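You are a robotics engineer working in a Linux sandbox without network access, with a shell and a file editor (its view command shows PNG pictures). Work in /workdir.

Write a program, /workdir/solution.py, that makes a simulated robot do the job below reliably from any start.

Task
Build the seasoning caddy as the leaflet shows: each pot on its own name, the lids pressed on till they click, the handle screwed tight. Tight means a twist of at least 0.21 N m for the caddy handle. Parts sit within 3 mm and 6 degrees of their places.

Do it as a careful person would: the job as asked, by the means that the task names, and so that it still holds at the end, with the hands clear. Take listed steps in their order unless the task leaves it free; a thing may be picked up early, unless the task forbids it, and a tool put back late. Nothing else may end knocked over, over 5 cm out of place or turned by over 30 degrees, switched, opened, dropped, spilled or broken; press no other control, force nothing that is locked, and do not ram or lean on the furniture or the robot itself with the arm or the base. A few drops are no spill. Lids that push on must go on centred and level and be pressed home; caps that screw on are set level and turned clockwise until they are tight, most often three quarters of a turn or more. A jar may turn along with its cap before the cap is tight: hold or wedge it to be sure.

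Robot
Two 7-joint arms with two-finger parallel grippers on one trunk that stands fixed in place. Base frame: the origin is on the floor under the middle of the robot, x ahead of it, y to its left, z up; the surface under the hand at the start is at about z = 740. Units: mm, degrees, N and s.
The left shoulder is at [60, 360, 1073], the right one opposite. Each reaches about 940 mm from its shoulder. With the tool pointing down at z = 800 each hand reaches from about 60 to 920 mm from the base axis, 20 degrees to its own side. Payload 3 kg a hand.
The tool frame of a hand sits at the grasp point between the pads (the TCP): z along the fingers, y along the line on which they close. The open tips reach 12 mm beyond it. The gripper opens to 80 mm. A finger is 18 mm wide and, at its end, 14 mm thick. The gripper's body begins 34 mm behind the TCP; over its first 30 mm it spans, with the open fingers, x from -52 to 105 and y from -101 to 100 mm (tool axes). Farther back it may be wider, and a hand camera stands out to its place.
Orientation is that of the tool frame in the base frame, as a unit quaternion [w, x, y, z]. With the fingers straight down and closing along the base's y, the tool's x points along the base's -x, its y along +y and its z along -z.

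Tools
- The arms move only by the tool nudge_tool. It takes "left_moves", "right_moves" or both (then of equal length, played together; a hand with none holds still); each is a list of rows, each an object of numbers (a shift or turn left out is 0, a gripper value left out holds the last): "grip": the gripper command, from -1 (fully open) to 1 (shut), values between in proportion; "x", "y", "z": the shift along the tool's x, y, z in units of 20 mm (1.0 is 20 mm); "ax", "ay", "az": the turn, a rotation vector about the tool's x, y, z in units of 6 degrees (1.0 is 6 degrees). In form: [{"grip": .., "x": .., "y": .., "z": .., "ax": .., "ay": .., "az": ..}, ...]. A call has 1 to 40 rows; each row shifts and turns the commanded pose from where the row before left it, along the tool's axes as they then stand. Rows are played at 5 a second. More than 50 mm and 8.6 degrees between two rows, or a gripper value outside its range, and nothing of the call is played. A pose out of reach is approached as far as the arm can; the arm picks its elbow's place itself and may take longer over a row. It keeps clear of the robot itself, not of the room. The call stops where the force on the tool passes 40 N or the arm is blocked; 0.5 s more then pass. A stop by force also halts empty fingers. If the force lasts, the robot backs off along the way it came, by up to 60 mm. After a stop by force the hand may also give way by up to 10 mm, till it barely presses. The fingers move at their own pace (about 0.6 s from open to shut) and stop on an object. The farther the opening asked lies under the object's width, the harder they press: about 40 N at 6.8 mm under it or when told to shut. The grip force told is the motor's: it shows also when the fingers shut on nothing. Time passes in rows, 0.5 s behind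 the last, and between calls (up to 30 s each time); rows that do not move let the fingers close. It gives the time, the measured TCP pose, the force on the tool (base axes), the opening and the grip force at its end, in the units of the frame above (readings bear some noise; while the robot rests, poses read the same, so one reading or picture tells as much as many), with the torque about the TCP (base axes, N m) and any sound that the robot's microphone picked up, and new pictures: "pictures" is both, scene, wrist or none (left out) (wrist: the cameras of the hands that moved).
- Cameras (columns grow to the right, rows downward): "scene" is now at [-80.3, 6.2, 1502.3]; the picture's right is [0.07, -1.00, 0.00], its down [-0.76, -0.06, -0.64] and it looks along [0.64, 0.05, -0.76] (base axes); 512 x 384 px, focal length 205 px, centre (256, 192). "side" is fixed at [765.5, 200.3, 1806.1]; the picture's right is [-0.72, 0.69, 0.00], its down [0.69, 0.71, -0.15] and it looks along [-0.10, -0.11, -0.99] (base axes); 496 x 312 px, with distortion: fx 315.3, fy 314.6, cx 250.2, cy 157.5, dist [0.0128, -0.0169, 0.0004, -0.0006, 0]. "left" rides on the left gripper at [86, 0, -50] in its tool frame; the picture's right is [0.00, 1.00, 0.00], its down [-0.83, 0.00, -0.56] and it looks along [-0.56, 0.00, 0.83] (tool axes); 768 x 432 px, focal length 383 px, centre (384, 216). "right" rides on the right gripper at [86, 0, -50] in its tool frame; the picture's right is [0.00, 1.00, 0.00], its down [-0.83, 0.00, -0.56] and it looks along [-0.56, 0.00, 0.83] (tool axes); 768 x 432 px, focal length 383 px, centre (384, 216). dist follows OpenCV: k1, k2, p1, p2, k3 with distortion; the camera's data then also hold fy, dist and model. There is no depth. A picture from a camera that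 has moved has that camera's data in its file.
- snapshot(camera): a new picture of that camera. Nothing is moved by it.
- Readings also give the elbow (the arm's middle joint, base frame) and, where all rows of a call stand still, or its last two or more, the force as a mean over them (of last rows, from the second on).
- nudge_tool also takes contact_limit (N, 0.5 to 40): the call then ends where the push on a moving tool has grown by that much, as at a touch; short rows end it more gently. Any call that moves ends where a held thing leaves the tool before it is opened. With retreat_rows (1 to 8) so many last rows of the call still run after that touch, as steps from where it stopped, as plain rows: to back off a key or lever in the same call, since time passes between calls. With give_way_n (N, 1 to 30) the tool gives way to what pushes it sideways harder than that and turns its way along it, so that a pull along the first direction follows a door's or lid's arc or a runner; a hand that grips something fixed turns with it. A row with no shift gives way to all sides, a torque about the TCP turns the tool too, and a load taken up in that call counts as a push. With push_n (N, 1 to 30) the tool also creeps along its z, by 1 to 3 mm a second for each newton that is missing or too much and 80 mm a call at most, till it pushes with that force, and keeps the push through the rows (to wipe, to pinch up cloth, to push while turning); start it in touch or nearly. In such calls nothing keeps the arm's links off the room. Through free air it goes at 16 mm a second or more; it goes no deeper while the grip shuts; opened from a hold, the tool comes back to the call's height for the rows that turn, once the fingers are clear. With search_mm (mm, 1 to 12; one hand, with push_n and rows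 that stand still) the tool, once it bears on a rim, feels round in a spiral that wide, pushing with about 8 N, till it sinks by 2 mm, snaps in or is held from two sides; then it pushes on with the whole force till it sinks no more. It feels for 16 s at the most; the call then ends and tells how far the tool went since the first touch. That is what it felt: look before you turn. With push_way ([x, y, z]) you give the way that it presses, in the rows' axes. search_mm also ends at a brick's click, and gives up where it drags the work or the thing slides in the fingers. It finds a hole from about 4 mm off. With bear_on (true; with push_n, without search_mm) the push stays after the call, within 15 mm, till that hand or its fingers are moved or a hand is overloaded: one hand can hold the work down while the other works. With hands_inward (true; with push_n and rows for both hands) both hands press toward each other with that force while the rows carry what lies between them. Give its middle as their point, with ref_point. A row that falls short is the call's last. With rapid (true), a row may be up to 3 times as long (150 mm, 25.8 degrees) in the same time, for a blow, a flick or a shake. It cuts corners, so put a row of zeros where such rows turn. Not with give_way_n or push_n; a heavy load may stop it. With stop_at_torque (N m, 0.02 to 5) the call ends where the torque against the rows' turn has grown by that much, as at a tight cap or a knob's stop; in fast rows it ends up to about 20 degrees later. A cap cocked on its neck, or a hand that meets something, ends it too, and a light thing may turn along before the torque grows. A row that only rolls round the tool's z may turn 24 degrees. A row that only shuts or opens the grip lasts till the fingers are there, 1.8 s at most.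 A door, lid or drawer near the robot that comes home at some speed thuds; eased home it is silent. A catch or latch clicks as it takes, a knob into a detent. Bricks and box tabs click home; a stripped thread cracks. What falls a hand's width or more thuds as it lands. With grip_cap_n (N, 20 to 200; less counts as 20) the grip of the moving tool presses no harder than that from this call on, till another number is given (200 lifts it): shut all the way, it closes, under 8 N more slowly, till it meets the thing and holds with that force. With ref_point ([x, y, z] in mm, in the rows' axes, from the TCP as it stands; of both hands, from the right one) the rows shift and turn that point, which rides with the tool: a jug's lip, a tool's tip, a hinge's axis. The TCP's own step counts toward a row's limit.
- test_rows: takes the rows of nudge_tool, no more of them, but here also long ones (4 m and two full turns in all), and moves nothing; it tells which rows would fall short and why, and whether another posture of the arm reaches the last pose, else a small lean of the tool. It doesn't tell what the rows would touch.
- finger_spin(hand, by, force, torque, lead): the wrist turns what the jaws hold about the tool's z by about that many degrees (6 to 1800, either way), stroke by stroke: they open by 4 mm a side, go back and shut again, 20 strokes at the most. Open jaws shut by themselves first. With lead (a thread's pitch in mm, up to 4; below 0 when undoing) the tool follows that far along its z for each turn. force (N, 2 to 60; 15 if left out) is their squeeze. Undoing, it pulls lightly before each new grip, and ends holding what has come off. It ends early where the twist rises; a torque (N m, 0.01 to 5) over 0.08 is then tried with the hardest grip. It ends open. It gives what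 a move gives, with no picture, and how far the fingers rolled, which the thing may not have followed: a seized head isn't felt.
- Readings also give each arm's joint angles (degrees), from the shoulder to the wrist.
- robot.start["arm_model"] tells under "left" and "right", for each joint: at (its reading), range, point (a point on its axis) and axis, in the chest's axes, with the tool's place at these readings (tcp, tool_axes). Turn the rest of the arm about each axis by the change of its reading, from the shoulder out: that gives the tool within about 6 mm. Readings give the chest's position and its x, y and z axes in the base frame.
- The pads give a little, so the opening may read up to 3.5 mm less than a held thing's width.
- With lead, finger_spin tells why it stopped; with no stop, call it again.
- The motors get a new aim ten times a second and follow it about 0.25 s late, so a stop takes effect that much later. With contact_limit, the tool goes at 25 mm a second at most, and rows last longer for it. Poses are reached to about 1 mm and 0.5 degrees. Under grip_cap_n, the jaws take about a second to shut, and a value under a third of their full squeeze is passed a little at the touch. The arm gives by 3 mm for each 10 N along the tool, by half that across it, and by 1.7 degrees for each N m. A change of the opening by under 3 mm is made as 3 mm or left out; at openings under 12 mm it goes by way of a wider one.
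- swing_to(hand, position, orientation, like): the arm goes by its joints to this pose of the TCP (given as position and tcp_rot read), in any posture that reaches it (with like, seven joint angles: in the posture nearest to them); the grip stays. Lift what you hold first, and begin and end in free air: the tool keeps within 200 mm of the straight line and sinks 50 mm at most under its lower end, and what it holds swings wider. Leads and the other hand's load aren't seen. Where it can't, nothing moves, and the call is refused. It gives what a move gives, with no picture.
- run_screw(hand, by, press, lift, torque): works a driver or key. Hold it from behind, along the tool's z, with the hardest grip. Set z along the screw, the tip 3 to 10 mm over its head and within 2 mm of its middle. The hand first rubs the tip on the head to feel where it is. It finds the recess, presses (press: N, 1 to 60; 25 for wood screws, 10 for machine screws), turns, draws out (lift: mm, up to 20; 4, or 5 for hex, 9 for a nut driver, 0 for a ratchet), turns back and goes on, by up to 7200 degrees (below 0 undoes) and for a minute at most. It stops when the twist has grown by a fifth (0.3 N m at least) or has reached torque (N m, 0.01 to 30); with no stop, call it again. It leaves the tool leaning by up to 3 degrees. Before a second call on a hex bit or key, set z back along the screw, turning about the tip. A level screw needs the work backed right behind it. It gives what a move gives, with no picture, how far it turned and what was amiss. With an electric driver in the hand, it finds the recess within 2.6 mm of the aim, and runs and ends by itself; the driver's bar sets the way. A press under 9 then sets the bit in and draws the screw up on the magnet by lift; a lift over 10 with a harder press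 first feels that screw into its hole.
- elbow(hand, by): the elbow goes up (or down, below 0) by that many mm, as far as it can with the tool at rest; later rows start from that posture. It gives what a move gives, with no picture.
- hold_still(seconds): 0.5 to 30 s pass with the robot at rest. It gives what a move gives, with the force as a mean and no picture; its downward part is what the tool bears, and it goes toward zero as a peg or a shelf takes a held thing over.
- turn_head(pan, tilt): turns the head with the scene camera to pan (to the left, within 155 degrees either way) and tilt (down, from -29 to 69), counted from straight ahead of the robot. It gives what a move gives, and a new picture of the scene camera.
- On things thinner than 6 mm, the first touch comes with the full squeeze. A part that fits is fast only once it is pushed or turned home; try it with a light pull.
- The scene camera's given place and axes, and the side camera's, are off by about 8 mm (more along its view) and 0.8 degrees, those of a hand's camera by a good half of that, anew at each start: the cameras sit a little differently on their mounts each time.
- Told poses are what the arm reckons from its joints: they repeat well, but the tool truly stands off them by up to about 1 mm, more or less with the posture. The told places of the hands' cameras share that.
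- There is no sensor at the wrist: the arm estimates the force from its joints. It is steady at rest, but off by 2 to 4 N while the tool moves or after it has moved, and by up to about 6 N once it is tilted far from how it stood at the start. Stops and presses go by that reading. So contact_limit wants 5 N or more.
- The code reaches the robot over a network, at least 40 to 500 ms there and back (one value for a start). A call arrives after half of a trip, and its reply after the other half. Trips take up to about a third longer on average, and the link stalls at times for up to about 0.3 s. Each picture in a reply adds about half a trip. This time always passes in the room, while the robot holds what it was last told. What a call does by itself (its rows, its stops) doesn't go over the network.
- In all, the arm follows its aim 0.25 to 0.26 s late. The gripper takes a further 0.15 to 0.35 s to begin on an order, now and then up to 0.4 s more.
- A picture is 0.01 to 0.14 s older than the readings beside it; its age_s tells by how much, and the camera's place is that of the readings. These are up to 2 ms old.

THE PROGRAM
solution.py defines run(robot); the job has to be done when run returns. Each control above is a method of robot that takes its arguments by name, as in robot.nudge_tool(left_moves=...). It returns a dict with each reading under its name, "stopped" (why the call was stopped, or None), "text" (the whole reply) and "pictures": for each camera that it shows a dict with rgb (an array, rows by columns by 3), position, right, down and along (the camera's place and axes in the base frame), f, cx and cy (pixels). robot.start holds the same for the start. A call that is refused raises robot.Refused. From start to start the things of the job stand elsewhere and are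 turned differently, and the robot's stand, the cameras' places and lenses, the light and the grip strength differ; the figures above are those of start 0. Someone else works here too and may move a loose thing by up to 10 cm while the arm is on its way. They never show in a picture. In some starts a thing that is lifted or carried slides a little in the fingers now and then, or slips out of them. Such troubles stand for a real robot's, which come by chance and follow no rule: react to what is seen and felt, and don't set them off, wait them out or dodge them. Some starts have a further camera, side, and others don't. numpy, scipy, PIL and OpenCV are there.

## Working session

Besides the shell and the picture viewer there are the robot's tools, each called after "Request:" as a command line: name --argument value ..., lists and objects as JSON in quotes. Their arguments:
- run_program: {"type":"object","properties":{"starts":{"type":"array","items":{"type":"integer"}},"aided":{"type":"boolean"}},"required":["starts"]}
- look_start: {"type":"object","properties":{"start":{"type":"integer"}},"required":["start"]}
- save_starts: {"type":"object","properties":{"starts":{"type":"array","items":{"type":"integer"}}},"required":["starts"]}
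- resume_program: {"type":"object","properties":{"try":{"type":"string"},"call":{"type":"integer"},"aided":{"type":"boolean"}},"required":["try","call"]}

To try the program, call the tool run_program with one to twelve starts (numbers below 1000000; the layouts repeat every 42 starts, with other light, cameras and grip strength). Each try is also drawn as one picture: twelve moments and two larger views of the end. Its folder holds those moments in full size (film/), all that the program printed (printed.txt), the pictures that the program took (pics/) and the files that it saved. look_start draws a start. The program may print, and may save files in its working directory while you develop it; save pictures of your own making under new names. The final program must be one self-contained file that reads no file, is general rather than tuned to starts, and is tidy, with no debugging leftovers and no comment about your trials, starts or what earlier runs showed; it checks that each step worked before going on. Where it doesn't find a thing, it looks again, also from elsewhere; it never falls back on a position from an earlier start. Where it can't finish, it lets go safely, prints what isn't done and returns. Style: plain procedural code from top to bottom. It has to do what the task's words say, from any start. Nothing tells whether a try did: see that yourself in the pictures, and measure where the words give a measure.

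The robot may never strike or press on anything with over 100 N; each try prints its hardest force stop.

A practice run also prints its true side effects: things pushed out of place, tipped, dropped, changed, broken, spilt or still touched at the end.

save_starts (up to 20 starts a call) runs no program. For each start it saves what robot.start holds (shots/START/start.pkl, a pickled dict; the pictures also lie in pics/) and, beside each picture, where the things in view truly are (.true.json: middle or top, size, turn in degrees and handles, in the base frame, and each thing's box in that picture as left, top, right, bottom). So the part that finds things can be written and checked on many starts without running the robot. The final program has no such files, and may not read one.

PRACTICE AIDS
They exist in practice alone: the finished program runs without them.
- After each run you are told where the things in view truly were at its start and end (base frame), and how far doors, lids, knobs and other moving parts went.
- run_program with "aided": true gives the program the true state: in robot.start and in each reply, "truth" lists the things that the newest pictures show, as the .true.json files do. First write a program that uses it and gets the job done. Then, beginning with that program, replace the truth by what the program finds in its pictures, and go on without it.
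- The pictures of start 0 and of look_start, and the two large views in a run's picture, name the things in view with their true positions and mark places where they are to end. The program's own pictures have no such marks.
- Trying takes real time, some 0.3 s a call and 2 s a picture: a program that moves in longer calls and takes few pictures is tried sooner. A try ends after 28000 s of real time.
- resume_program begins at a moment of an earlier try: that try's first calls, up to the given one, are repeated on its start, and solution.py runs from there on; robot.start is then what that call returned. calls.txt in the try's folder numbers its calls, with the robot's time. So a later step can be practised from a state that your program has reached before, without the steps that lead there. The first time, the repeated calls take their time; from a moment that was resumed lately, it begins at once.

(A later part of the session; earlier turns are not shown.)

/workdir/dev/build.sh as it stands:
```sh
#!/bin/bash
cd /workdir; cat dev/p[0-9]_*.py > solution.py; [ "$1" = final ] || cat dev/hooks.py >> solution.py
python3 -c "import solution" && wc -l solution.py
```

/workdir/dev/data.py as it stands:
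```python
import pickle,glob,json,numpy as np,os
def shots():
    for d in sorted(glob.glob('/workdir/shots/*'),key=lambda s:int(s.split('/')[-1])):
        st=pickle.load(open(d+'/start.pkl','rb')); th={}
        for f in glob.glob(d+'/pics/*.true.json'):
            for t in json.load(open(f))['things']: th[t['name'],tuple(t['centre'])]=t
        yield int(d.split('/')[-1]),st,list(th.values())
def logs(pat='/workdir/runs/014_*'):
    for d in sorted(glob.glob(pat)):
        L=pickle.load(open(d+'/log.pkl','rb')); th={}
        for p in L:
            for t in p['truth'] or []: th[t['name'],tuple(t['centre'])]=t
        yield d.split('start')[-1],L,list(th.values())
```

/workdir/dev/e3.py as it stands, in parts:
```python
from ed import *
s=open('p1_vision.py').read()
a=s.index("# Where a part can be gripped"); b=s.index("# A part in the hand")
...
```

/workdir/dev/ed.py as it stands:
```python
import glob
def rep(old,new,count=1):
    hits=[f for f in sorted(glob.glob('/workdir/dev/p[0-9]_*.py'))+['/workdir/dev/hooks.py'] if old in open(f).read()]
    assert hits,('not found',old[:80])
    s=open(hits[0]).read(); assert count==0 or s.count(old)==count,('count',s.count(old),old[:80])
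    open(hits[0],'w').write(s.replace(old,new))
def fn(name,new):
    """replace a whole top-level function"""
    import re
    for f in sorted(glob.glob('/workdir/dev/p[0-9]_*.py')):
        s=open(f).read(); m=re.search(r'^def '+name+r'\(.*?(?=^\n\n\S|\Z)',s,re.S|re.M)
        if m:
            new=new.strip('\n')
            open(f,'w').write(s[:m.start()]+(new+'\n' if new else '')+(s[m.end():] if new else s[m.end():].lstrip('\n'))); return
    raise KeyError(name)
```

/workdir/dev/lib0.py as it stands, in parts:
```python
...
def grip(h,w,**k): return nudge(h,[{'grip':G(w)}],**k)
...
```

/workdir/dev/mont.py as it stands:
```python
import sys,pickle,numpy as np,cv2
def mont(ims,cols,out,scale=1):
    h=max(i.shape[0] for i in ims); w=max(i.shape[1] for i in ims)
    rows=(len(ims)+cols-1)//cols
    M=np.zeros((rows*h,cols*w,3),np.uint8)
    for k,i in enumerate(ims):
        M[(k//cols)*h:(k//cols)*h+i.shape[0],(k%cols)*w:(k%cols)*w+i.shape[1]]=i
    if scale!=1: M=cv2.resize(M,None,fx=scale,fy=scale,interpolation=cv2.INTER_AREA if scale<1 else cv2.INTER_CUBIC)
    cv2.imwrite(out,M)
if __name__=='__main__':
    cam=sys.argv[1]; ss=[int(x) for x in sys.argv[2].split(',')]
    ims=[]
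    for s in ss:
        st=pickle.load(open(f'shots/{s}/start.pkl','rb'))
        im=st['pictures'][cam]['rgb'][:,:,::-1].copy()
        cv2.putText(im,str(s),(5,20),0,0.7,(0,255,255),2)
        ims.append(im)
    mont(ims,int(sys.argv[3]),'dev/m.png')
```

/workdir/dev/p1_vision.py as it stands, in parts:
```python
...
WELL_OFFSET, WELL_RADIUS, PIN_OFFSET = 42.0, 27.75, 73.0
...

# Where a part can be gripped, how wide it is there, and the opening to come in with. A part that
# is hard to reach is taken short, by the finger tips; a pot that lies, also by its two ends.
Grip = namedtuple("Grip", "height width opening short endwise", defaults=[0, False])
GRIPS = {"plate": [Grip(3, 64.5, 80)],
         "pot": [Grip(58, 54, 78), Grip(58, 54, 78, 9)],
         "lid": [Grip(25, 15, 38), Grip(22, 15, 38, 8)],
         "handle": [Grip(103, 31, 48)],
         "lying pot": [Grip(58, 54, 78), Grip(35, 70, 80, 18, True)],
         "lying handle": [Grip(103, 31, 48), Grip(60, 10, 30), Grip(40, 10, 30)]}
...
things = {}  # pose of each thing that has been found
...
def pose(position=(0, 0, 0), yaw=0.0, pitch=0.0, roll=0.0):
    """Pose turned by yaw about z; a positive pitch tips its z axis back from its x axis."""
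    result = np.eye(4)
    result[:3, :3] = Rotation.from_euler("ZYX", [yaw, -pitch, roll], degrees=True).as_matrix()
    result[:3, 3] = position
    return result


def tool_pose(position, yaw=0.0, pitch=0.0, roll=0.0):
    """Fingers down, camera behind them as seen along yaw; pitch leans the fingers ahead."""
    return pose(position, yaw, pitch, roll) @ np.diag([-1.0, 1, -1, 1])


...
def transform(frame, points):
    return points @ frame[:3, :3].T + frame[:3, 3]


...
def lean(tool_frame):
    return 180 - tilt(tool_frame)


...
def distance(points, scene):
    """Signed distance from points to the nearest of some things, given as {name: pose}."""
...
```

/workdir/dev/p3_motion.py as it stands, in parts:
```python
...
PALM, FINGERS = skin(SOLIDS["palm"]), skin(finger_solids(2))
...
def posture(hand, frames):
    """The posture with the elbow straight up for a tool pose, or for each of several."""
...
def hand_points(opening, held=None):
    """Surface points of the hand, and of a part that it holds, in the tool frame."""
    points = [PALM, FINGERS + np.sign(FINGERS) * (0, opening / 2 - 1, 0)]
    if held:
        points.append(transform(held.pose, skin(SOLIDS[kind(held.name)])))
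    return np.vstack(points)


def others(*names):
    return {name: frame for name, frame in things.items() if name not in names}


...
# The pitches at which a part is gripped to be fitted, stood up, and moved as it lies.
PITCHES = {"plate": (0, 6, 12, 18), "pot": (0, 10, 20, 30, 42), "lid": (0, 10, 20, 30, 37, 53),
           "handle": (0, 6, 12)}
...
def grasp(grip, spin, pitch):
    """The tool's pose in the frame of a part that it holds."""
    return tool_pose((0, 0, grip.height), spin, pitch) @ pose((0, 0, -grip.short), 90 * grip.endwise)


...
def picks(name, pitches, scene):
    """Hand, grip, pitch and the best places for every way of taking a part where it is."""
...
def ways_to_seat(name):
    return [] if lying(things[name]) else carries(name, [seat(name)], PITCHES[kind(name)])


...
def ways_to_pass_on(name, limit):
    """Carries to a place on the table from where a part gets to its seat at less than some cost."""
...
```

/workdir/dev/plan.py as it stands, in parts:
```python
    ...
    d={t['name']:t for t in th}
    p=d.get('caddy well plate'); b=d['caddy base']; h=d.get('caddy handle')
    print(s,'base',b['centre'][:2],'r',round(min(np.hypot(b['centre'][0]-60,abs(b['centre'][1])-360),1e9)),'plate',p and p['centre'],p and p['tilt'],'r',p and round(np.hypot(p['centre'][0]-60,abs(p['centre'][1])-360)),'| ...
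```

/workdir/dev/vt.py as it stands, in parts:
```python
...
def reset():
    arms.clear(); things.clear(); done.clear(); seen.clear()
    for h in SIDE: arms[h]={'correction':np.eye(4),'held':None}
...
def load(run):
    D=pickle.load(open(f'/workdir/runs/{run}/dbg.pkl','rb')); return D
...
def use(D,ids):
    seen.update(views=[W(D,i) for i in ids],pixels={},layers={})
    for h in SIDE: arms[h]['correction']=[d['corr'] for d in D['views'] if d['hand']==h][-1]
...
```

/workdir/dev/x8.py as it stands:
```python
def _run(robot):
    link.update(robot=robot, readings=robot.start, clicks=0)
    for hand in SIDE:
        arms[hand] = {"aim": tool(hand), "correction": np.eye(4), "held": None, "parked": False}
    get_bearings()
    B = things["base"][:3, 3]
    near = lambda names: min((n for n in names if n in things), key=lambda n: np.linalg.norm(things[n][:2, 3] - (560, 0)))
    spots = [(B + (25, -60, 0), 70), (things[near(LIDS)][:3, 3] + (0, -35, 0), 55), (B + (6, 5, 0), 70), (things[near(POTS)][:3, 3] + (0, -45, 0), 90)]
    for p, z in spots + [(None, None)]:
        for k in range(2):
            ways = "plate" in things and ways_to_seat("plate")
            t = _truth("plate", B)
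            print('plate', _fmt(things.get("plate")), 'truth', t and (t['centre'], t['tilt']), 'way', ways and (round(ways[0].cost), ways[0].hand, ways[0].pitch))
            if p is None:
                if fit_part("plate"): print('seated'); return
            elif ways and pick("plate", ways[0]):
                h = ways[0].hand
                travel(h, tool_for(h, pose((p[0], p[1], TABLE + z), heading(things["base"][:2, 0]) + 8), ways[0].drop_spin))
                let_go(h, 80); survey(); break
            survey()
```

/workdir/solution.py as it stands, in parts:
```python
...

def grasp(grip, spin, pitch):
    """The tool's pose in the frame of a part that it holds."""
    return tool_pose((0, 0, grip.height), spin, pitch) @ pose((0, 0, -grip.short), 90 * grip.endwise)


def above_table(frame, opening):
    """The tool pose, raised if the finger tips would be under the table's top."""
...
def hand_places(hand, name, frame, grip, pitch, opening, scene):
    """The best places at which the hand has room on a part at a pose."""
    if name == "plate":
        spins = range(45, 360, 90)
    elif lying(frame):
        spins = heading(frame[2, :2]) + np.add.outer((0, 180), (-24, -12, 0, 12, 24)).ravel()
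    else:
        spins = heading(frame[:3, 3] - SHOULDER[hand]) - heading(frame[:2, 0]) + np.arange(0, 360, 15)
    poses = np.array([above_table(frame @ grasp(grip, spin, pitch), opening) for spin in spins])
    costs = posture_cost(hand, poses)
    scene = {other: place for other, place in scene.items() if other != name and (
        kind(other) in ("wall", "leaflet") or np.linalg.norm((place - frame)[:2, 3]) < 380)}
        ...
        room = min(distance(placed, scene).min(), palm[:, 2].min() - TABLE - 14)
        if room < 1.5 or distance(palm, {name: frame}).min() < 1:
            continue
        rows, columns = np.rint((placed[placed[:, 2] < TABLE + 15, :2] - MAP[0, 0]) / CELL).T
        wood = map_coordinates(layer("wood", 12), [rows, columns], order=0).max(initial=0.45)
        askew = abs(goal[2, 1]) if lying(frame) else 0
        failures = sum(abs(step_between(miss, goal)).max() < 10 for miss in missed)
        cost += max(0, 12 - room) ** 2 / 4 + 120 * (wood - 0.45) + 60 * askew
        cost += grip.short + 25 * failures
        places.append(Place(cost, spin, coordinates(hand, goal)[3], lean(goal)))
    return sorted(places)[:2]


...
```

```bash
cd /workdir/dev; python3 - <<'E'
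from ed import *
rep('''"plate": (0, 6, 12, 18),''','''"plate": (0, 6, 12, 18, 27, 36),''')
from data import *
o=[]
for s,st,th in shots():
    if s>41: continue
    d={t['name']:t for t in th}; p=d.get('caddy well plate')
    if p: o.append((round(np.hypot(p['centre'][0]-60,abs(p['centre'][1])-360)),int(p['centre'][2])))
print(sorted(o)[::-1][:16])
E
python3 - <<'E'
exec(open('/workdir/dev/vt.py').read())
D=load('035_start23'); V_=D['views']; i=len(V_)-8; reset(); use(D,range(i,i+8)); things.update(V_[i]['things'])
print([(h,p,round(pl[0].cost)) for h,g,p,pl in picks('plate',PITCHES['plate'],things)])
for w in (ways_to_seat('plate'),ways_to_pass_on('plate',np.inf)): print(w and (round(w[0].cost),w[0].hand,w[0].pitch))
for sp in range(45,360,90):
  for p in (0,18,36,-18,-36):
    T=things['plate']@grasp(GRIPS['plate'][0],sp,p); J,r,e=posture('right',T)
    if r<722:
        pl=transform(T,hand_points(80)); n=min(others('plate'),key=lambda n:distance(pl,{n:things[n]}).min())
        print(sp,p,'r%.0f lean %.0f'%(r,lean(T)),np.round(J[4:]),n,round(distance(pl,{n:things[n]}).min()),round(pl[:len(PALM),2].min()-740),round(distance(pl[:len(PALM)],{'plate':things['plate']}).min()))
E
```

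```text
[(763, 741), (761, 741), (709, 755), (705, 751), (702, 741), (659, 755), (653, 755), (630, 755), (626, 755), (626, 755), (621, 754), (600, 755), (596, 755), (587, 755), (584, 755), (581, 755)]
[('right', -27, 22), ('right', 6, 40), ('right', 12, 26), ('right', -18, 21), ('right', 18, 19), ('right', -12, 29), ('right', -6, 43), ('right', -36, 32)]
[]
[]
45 0 r722 lean 18 [ 20.  68. -41.] base 23 31 34
45 18 r686 lean 33 [ 45.  41. -63.] base 21 -3 2
45 36 r671 lean 50 [ 80.  34. -92.] base 20 -34 1
135 0 r722 lean 18 [  20.   68. -131.] leaflet 8 29 34
135 -18 r691 lean 13 [   4.   41. -121.] base 15 40 26
135 -36 r676 lean 25 [-29.  30. -93.] base 16 32 15
225 0 r722 lean 18 [  20.   68. -221.] base 23 34 34
225 -18 r686 lean 33 [ 45.  41. 117.] base 21 24 26
225 -36 r671 lean 50 [80. 34. 88.] base 20 13 15
315 0 r722 lean 18 [20. 68. 49.] base 14 36 34
315 18 r691 lean 13 [ 4. 41. 59.] base 10 40 2
315 36 r676 lean 25 [-29.  30.  87.] base -1 14 1
```

```bash
cd /workdir/dev; cat > e12.py <<'E'
from ed import *
s=open('p1_vision.py').read()
a=s.index("# Where a part can be gripped"); b=s.index('''         "pot": [Grip(58''')
s=s[:a]+'''# Where a part can be gripped, how wide it is there, and the opening to come in with. A part that
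# is hard to reach is taken short, by the finger tips, and the plate aside, by its nearer wells.
# A pot that lies with no room at its sides is taken endwise.
Grip = namedtuple("Grip", "height width opening short aside endwise", defaults=[0, 0, False])
GRIPS = {"plate": [Grip(3, 64.5, 80), Grip(3, 29.7, 50, aside=WELL_OFFSET)],
'''+s[b:]
s=s.replace("Grip(58, 54, 78, 9)","Grip(58, 54, 78, short=9)").replace("Grip(22, 15, 38, 8)","Grip(22, 15, 38, short=8)").replace("Grip(35, 70, 80, 18, True)","Grip(35, 70, 80, short=18, endwise=True)")
open('p1_vision.py','w').write(s)
fn('grasp','''
def grasp(grip, spin, pitch):
    """The tool's pose in the frame of a part that it holds."""
    across = pose(yaw=spin) @ tool_pose((-grip.aside, 0, grip.height), 0, pitch)
    return across @ pose((0, 0, -grip.short), 90 * grip.endwise)
''')
rep("spins = range(45, 360, 90)","spins = range(0 if grip.aside else 45, 360, 90)")
rep("cost += grip.short + 25 * failures","cost += grip.short + grip.aside / 2 + 25 * failures")
E
python3 e12.py; cd ..; dev/build.sh; cat dev/x8.py >> solution.py; echo 'GRIPS["plate"] = GRIPS["plate"][1:]' >> solution.py; sed -i 's/for p, z in spots + /for p, z in spots[:1] + [(B + (-190, -170, 0), 16)] + /' solution.py
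```

```text
1556 solution.py
```

Request:
run_program --starts '[20,23]' --aided true

```text
start 20: the program ran to its end; ended at 340 s after 188 calls; force stops 0; side effects: none; picture: runs/036_start20/film.png
truly, at the start (base frame, mm): caddy base middle [670.0, 80.0, 766.0], turned -90.0 degrees; caddy well plate middle [815.0, -266.0, 741.0], turned 10.0 degrees; chilli seasoning pot middle [848.0, 369.0, 775.0], turned -102.0 degrees; sugar seasoning pot middle [604.0, 296.0, 775.0], turned -114.0 degrees; peanut seasoning pot middle [498.0, 27.0, 775.0], turned -65.0 degrees; herb seasoning pot middle [718.0, 258.0, 775.0], turned 30.0 degrees; seasoning pot lid middle [690.0, 341.0, 754.0], turned 84.0 degrees; seasoning pot lid middle [479.0, 139.0, 754.0], turned 47.0 degrees; seasoning pot lid middle [790.0, -100.0, 754.0], turned 19.0 degrees; seasoning pot lid middle [801.0, 7.0, 754.0], turned -164.0 degrees; caddy handle middle [612.0, -17.0, 754.0], turned -89.0 degrees; wooden plate rest middle [607.0, -174.0, 747.0], turned -100.0 degrees; wooden peg stand middle [620.0, -305.0, 751.0], turned -90.0 degrees
truly, at the end (base frame, mm): caddy base middle [670.0, 79.0, 766.0], turned -90.0 degrees; caddy well plate middle [670.0, 80.0, 777.0], turned 90.0 degrees; chilli seasoning pot middle [848.0, 369.0, 775.0], turned -102.0 degrees; sugar seasoning pot middle [604.0, 296.0, 775.0], turned -114.0 degrees; peanut seasoning pot middle [498.0, 27.0, 775.0], turned -65.0 degrees; herb seasoning pot middle [718.0, 258.0, 775.0], turned 30.0 degrees; seasoning pot lid middle [690.0, 341.0, 754.0], turned 84.0 degrees; seasoning pot lid middle [479.0, 139.0, 754.0], turned 47.0 degrees; seasoning pot lid middle [790.0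, -100.0, 754.0], turned 19.0 degrees; seasoning pot lid middle [800.0, 7.0, 754.0], turned -164.0 degrees; caddy handle middle [613.0, -19.0, 754.0], turned -89.0 degrees; caddy leaflet middle [950.0, 62.0, 873.0], turned -90.0 degrees; wooden plate rest middle [607.0, -174.0, 747.0], turned -100.0 degrees; wooden peg stand middle [620.0, -305.0, 751.0], turned -90.0 degrees
plate <[ 813.6 -265.3  739.3] y10.5 t0.1> truth ([815.0, -266.0, 741.0], 0) way (44, 'right', 0)
plate <[693.8  18.5 768.1] y10.4 t20.1> truth ([695.0, 18.0, 770.0], 20) way (63, 'right', 0)
plate <[693.6  18.4 768.4] y10.5 t20.2> truth ([695.0, 18.0, 770.0], 20) way (65, 'right', 0)
plate <[477.7 -89.7 747.4] y8.2 t5.3> truth ([479.0, -90.0, 749.0], 5) way (82, 'left', 0)
seated
cpu 75 views 49 time 339.5 done 1 elbow 191 surveys 4

start 23: the program ran to its end; ended at 258 s after 147 calls; force stops 0; side effects: none; picture: runs/036_start23/film.png
truly, at the start (base frame, mm): caddy base middle [801.0, 42.0, 766.0], turned -84.0 degrees; caddy well plate middle [684.0, -168.0, 755.0], turned -89.0 degrees; chilli seasoning pot middle [607.0, 78.0, 775.0], turned -10.0 degrees; sugar seasoning pot middle [757.0, 261.0, 775.0], turned 80.0 degrees; peanut seasoning pot middle [716.0, 437.0, 775.0], turned 157.0 degrees; herb seasoning pot middle [640.0, 180.0, 775.0], turned 88.0 degrees; seasoning pot lid middle [511.0, 29.0, 754.0], turned 148.0 degrees; seasoning pot lid middle [831.0, 362.0, 754.0], turned -48.0 degrees; seasoning pot lid middle [607.0, -22.0, 754.0], turned -22.0 degrees; seasoning pot lid middle [848.0, -231.0, 754.0], turned 159.0 degrees; caddy handle middle [799.0, -276.0, 754.0], turned 94.0 degrees; wooden plate rest middle [684.0, -168.0, 747.0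], turned -89.0 degrees; wooden peg stand middle [715.0, -350.0, 751.0], turned -71.0 degrees
truly, at the end (base frame, mm): caddy base middle [801.0, 42.0, 766.0], turned -85.0 degrees; caddy well plate middle [800.0, 42.0, 777.0], turned 6.0 degrees; chilli seasoning pot middle [607.0, 78.0, 775.0], turned -10.0 degrees; sugar seasoning pot middle [757.0, 261.0, 775.0], turned 80.0 degrees; peanut seasoning pot middle [716.0, 437.0, 775.0], turned 157.0 degrees; herb seasoning pot middle [640.0, 180.0, 775.0], turned 88.0 degrees; seasoning pot lid middle [511.0, 29.0, 754.0], turned 148.0 degrees; seasoning pot lid middle [831.0, 362.0, 754.0], turned -48.0 degrees; seasoning pot lid middle [607.0, -22.0, 754.0], turned -22.0 degrees; seasoning pot lid middle [848.0, -231.0, 754.0], turned 159.0 degrees; caddy handle middle [799.0, -276.0, 754.0], turned 94.0 degrees; caddy leaflet middle [1005.0, 80.0, 873.0], turned -90.0 degrees; wooden plate rest middle [686.0, -168.0, 747.0], turned -89.0 degrees; wooden peg stand middle [715.0, -350.0, 751.0], turned -71.0 degrees
plate <[ 685.6 -167.8  752.9] y0.4 t0.1> truth ([684.0, -168.0, 755.0], 0) way (62, 'left', 6)
plate <[822.9 -11.8 774.1] y11.5 t19.5> truth ([821.0, -12.0, 776.0], 19) way (90, 'right', 6)
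plate <[ 613.1 -128.2  750.1] y13.3 t6.4> truth ([612.0, -128.0, 753.0], 6) way (54, 'left', 0)
seated
cpu 58 views 40 time 257.3 done 1 elbow 189 surveys 3
```

```bash
cd /workdir; dev/build.sh
```

```text
1556 solution.py
```

Request:
run_program --starts '[55,70,72,117,86,63]' --aided true

```text
start 55: the program ran to its end; ended at 673 s after 398 calls; force stops 0; side effects: none; picture: runs/037_start55/film.png
truly, at the start (base frame, mm): caddy base middle [678.0, -2.0, 766.0], turned 162.0 degrees; caddy well plate middle [541.0, -220.0, 755.0], turned 9.0 degrees; chilli seasoning pot middle [380.0, 180.0, 775.0], turned -169.0 degrees; sugar seasoning pot middle [743.0, 204.0, 775.0], turned 128.0 degrees; peanut seasoning pot middle [525.0, 216.0, 775.0], turned -94.0 degrees; herb seasoning pot middle [792.0, 354.0, 775.0], turned 113.0 degrees; seasoning pot lid middle [481.0, 115.0, 754.0], turned 140.0 degrees; seasoning pot lid middle [637.0, 352.0, 754.0], turned 144.0 degrees; seasoning pot lid middle [931.0, -324.0, 754.0], turned 163.0 degrees; seasoning pot lid middle [770.0, -342.0, 754.0], turned 4.0 degrees; caddy handle middle [528.0, -444.0, 754.0], turned 167.0 degrees; wooden plate rest middle [514.0, -245.0, 747.0], turned -84.0 degrees; wooden peg stand middle [620.0, -405.0, 751.0], turned -90.0 degrees
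truly, at the end (base frame, mm): caddy base middle [678.0, -2.0, 766.0], turned 162.0 degrees; caddy well plate middle [678.0, -1.0, 777.0], turned -18.0 degrees; chilli seasoning pot middle [327.0, 239.0, 775.0], turned -170.0 degrees; sugar seasoning pot middle [652.0, 52.0, 782.0], turned 113.0 degrees; peanut seasoning pot middle [706.0, -54.0, 782.0], turned -89.0 degrees; herb seasoning pot middle [625.0, -28.0, 782.0], turned 139.0 degrees; seasoning pot lid middle [481.0, 115.0, 754.0], turned 140.0 degrees; seasoning pot lid middle [637.0, 352.0, 754.0], turned 144.0 degrees; seasoning pot lid middle [931.0, -324.0, 754.0], turned 163.0 degrees; seasoning pot lid middle [770.0, -342.0, 754.0], turned 4.0 degrees; caddy handle middle [528.0, -444.0, 754.0], turned 167.0 degrees; wooden plate rest middle [515.0, -246.0, 747.0], turned -85.0 degrees; wooden peg stand middle [620.0, -405.0, 751.0], turned -90.0 degrees
Not done: chilli pot, lid 1, lid 2, lid 3, lid 4, handle
cpu 123 views 105 time 672.9 done 4 elbow 281 surveys 10

start 70: the program ran to its end; ended at 690 s after 368 calls; force stops 0; side effects: none; picture: runs/037_start70/film.png
truly, at the start (base frame, mm): caddy base middle [729.0, 59.0, 766.0], turned 96.0 degrees; caddy well plate middle [469.0, -145.0, 741.0], turned 70.0 degrees; chilli seasoning pot middle [618.0, 232.0, 775.0], turned 155.0 degrees; sugar seasoning pot middle [834.0, -124.0, 775.0], turned -176.0 degrees; peanut seasoning pot middle [771.0, 230.0, 775.0], turned -49.0 degrees; herb seasoning pot middle [477.0, 51.0, 775.0], turned -122.0 degrees; seasoning pot lid middle [568.0, 51.0, 754.0], turned -34.0 degrees; seasoning pot lid middle [546.0, 343.0, 754.0], turned -170.0 degrees; seasoning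 pot lid middle [939.0, -318.0, 754.0], turned -74.0 degrees; seasoning pot lid middle [812.0, -261.0, 754.0], turned 139.0 degrees; caddy handle middle [594.0, -431.0, 754.0], turned -88.0 degrees; wooden plate rest middle [680.0, -220.0, 747.0], turned -90.0 degrees; wooden peg stand middle [637.0, -386.0, 751.0], turned -114.0 degrees
truly, at the end (base frame, mm): caddy base middle [728.0, 58.0, 766.0], turned 96.0 degrees; caddy well plate middle [728.0, 57.0, 777.0], turned -174.0 degrees; chilli seasoning pot middle [774.0, 20.0, 782.0], turned 142.0 degrees; sugar seasoning pot middle [834.0, -124.0, 775.0], turned -176.0 degrees; peanut seasoning pot middle [690.0, 11.0, 782.0], turned -52.0 degrees; herb seasoning pot middle [682.0, 94.0, 782.0], turned -85.0 degrees; seasoning pot lid middle [568.0, 51.0, 754.0], turned -34.0 degrees; seasoning pot lid middle [546.0, 343.0, 754.0], turned -170.0 degrees; seasoning pot lid middle [939.0, -318.0, 754.0], turned -74.0 degrees; seasoning pot lid middle [812.0, -261.0, 754.0], turned 139.0 degrees; caddy handle middle [594.0, -431.0, 754.0], turned -88.0 degrees; wooden peg stand middle [637.0, -386.0, 751.0], turned -114.0 degrees
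Not done: sugar pot, lid 1, lid 2, lid 3, lid 4, handle
cpu 194 views 114 time 690.2 done 4 elbow 239 surveys 11

start 72: the program ran to its end; ended at 687 s after 335 calls; force stops 0; side effects: none; picture: runs/037_start72/film.png
truly, at the start (base frame, mm): caddy base middle [748.0, -36.0, 766.0], turned 85.0 degrees; caddy well plate middle [763.0, -270.0, 755.0], turned -86.0 degrees; chilli seasoning pot middle [643.0, 318.0, 775.0], turned 26.0 degrees; sugar seasoning pot middle [892.0, -9.0, 775.0], turned -64.0 degrees; peanut seasoning pot middle [840.0, 182.0, 775.0], turned -15.0 degrees; herb seasoning pot middle [738.0, 356.0, 775.0], turned 131.0 degrees; seasoning pot lid middle [519.0, 84.0, 754.0], turned -103.0 degrees; seasoning pot lid middle [849.0, 388.0, 754.0], turned 137.0 degrees; seasoning pot lid middle [580.0, -121.0, 754.0], turned -71.0 degrees; seasoning pot lid middle [553.0, -300.0, 754.0], turned 71.0 degrees; caddy handle middle [759.0, -491.0, 754.0], turned -75.0 degrees; wooden peg stand middle [720.0, -405.0, 751.0], turned -90.0 degrees; wooden plate rest middle [763.0, -270.0, 747.0], turned -86.0 degrees
truly, at the end (base frame, mm): caddy base middle [749.0, -37.0, 766.0], turned 85.0 degrees; caddy well plate middle [750.0, -36.0, 777.0], turned -95.0 degrees; chilli seasoning pot middle [788.0, -81.0, 782.0], turned 88.0 degrees; sugar seasoning pot middle [892.0, -9.0, 775.0], turned -64.0 degrees; peanut seasoning pot middle [705.0, -75.0, 782.0], turned -36.0 degrees; herb seasoning pot middle [711.0, 9.0, 782.0], turned 103.0 degrees; seasoning pot lid middle [519.0, 84.0, 754.0], turned -103.0 degrees; seasoning pot lid middle [849.0, 388.0, 754.0], turned 137.0 degrees; seasoning pot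 lid middle [580.0, -121.0, 754.0], turned -71.0 degrees; seasoning pot lid middle [553.0, -300.0, 754.0], turned 71.0 degrees; caddy handle middle [759.0, -491.0, 754.0], turned -75.0 degrees
Not done: sugar pot, lid 1, lid 2, lid 3, lid 4, handle
cpu 186 views 104 time 686.9 done 4 elbow 286 surveys 10

start 117: the program ran to its end; ended at 1084 s after 599 calls; force stops 0; side effects: none; picture: runs/037_start117/film.png
truly, at the start (base frame, mm): caddy base middle [710.0, 142.0, 766.0], turned -91.0 degrees; caddy well plate middle [556.0, -109.0, 750.0], turned 1.0 degrees; chilli seasoning pot middle [879.0, 449.0, 775.0], turned 32.0 degrees; sugar seasoning pot middle [731.0, 302.0, 775.0], turned 134.0 degrees; peanut seasoning pot middle [530.0, 231.0, 775.0], turned 109.0 degrees; herb seasoning pot middle [638.0, 334.0, 775.0], turned 57.0 degrees; seasoning pot lid middle [827.0, 293.0, 754.0], turned 99.0 degrees; seasoning pot lid middle [775.0, 398.0, 754.0], turned -35.0 degrees; seasoning pot lid middle [772.0, -3.0, 754.0], turned -7.0 degrees; seasoning pot lid middle [911.0, -160.0, 754.0], turned -88.0 degrees; caddy handle middle [789.0, -255.0, 754.0], turned -3.0 degrees; wooden plate rest middle [680.0, -120.0, 747.0], turned -90.0 degrees; wooden peg stand middle [670.0, -255.0, 751.0], turned -90.0 degrees
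truly, at the end (base frame, mm): caddy base middle [710.0, 142.0, 766.0], turned -91.0 degrees; caddy well plate middle [711.0, 142.0, 777.0], turned -1.0 degrees; chilli seasoning pot middle [669.0, 186.0, 782.0], turned 159.0 degrees; sugar seasoning pot middle [668.0, 102.0, 782.0], turned 176.0 degrees; peanut seasoning pot middle [754.0, 185.0, 782.0], turned 109.0 degrees; herb seasoning pot middle [752.0, 100.0, 782.0], turned 24.0 degrees; seasoning pot lid middle [752.0, 100.0, 824.0], turned 84.0 degrees; seasoning pot lid middle [754.0, 185.0, 824.0], turned -53.0 degrees; seasoning pot lid middle [669.0, 186.0, 824.0], turned -6.0 degrees; seasoning pot lid middle [668.0, 102.0, 824.0], turned -123.0 degrees; caddy handle middle [710.0, 142.0, 837.0], turned 60.0 degrees; wooden peg stand middle [670.0, -255.0, 751.0], turned -90.0 degrees
The caddy is built.
cpu 116 views 85 time 1084.0 done 10 elbow 141 surveys 4 122 slip plate [707. 137. 870.] twist 0.37 top 896.40

start 86: the program ran to its end; ended at 1062 s after 699 calls; force stops 0; side effects: none; picture: runs/037_start86/film.png
truly, at the start (base frame, mm): caddy base middle [496.0, 19.0, 766.0], turned -67.0 degrees; caddy well plate middle [761.0, -302.0, 741.0], turned -1.0 degrees; chilli seasoning pot middle [798.0, 272.0, 775.0], turned 67.0 degrees; sugar seasoning pot middle [577.0, 328.0, 775.0], turned -81.0 degrees; peanut seasoning pot middle [590.0, 244.0, 775.0], turned 104.0 degrees; herb seasoning pot middle [689.0, 107.0, 775.0], turned -97.0 degrees; seasoning pot lid middle [779.0, 130.0, 754.0], turned -65.0 degrees; seasoning pot lid middle [461.0, 210.0, 754.0], turned -160.0 degrees; seasoning pot lid middle [733.0, -79.0, 754.0], turned 120.0 degrees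; seasoning pot lid middle [711.0, 23.0, 754.0], turned -31.0 degrees; caddy handle middle [674.0, -143.0, 760.0], turned 172.0 degrees; wooden plate rest middle [615.0, -210.0, 747.0], turned -97.0 degrees; wooden peg stand middle [620.0, -355.0, 751.0], turned -90.0 degrees; caddy leaflet middle [954.0, 30.0, 873.0], turned -90.0 degrees
truly, at the end (base frame, mm): caddy base middle [495.0, 19.0, 766.0], turned -67.0 degrees; caddy well plate middle [495.0, 20.0, 777.0], turned 23.0 degrees; chilli seasoning pot middle [439.0, 43.0, 782.0], turned 49.0 degrees; sugar seasoning pot middle [473.0, -36.0, 782.0], turned -76.0 degrees; peanut seasoning pot middle [517.0, 76.0, 782.0], turned 100.0 degrees; herb seasoning pot middle [549.0, -3.0, 782.0], turned -111.0 degrees; seasoning pot lid middle [473.0, -36.0, 824.0], turned -91.0 degrees; seasoning pot lid middle [517.0, 76.0, 824.0], turned -171.0 degrees; seasoning pot lid middle [439.0, 43.0, 824.0], turned 144.0 degrees; seasoning pot lid middle [549.0, -3.0, 824.0], turned -41.0 degrees; caddy handle middle [495.0, 19.0, 837.0], turned 34.0 degrees; wooden peg stand middle [620.0, -355.0, 751.0], turned -90.0 degrees; wooden plate rest middle [615.0, -210.0, 747.0], turned -97.0 degrees
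The caddy is built.
cpu 105 views 84 time 1062.3 done 10 elbow 249 surveys 4 657 thud twist 0.24 twist 0.24 twist 0.34 top 896.49

start 63: the program ran to its end; ended at 733 s after 333 calls; force stops 0; side effects: none; picture: runs/037_start63/film.png
truly, at the start (base frame, mm): caddy base middle [668.0, 122.0, 766.0], turned -90.0 degrees; caddy well plate middle [425.0, -10.0, 741.0], turned 61.0 degrees; chilli seasoning pot middle [720.0, 341.0, 775.0], turned 104.0 degrees; sugar seasoning pot middle [801.0, 202.0, 775.0], turned 96.0 degrees; peanut seasoning pot middle [545.0, 407.0, 775.0], turned 161.0 degrees; herb seasoning pot middle [759.0, 441.0, 775.0], turned -4.0 degrees; seasoning pot lid middle [463.0, 162.0, 754.0], turned -109.0 degrees; seasoning pot lid middle [592.0, 283.0, 754.0], turned -66.0 degrees; seasoning pot lid middle [876.0, -152.0, 754.0], turned 4.0 degrees; seasoning pot lid middle [734.0, -307.0, 754.0], turned 119.0 degrees; caddy handle middle [796.0, -54.0, 754.0], turned 4.0 degrees; wooden peg stand middle [620.0, -255.0, 751.0], turned -90.0 degrees; wooden plate rest middle [630.0, -120.0, 747.0], turned -90.0 degrees
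truly, at the end (base frame, mm): caddy base middle [667.0, 121.0, 766.0], turned -90.0 degrees; caddy well plate middle [667.0, 121.0, 777.0], turned 90.0 degrees; chilli seasoning pot middle [624.0, 163.0, 782.0], turned 87.0 degrees; sugar seasoning pot middle [801.0, 202.0, 775.0], turned 96.0 degrees; peanut seasoning pot middle [708.0, 164.0, 782.0], turned 79.0 degrees; herb seasoning pot middle [709.0, 79.0, 782.0], turned -34.0 degrees; seasoning pot lid middle [463.0, 162.0, 754.0], turned -109.0 degrees; seasoning pot lid middle [592.0, 283.0, 754.0], turned -66.0 degrees; seasoning pot lid middle [876.0, -152.0, 754.0], turned 4.0 degrees; seasoning pot lid middle [734.0, -307.0, 754.0], turned 119.0 degrees; caddy handle middle [796.0, -54.0, 754.0], turned 4.0 degrees; wooden peg stand middle [620.0, -255.0, 751.0], turned -90.0 degrees
Not done: sugar pot, lid 1, lid 2, lid 3, lid 4, handle
cpu 183 views 104 time 732.6 done 4 elbow 140 surveys 10
```

```bash
cd /workdir; ls dev runs | head -120
```

```text
dev:
build.sh
c1.py
c2.py
cal36.npy
data.py
e1.py
e10.py
e11.py
e12.py
e2.py
e3.py
e4.py
e5.py
e6.py
e7.py
e8.py
e9.py
ed.py
g1.py
g2.py
g3.py
hooks.py
leaf.pkl
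lib0.py
m.png
m1.png
ml.py
mont.py
mp.py
o1.txt
o2.txt
old_p3.txt
old_p4.txt
ov.py
ov2.py
p1_vision.py
p2_find.py
p3_motion.py
p4_steps.py
plan.py
pr.py
sl.py
slides.py
t1.py
t10.py
t11.py
t12.py
t13.py
t14.py
t15.py
t2.py
t3.py
t4.py
t5.py
t6.py
t7.py
t8.py
t9.py
v0.py
vt.py
x1.py
x2.py
x3.py
x4.py
x5.py
x6.py
x7.py
x8.py

runs:
004_start0
005_start36
006_start36
007_start36
008_start36
009_start36
010_start36
011_start36
012_start36
013_start36
014_start15
014_start2
014_start23
014_start25
014_start29
014_start7
014_start8
014_start9
015_start7
016_start7
017_start2
017_start23
017_start36
017_start7
018_start36
019_start36
020_start36
021_start2
021_start23
021_start36
021_start7
022_start13
022_start5
023_start0
023_start15
023_start20
023_start23
023_start29
023_start9
024_start0
025_start0
026_start0
027_start15
028_start0
028_start15
028_start20
028_start9
029_start0
030_start13
```

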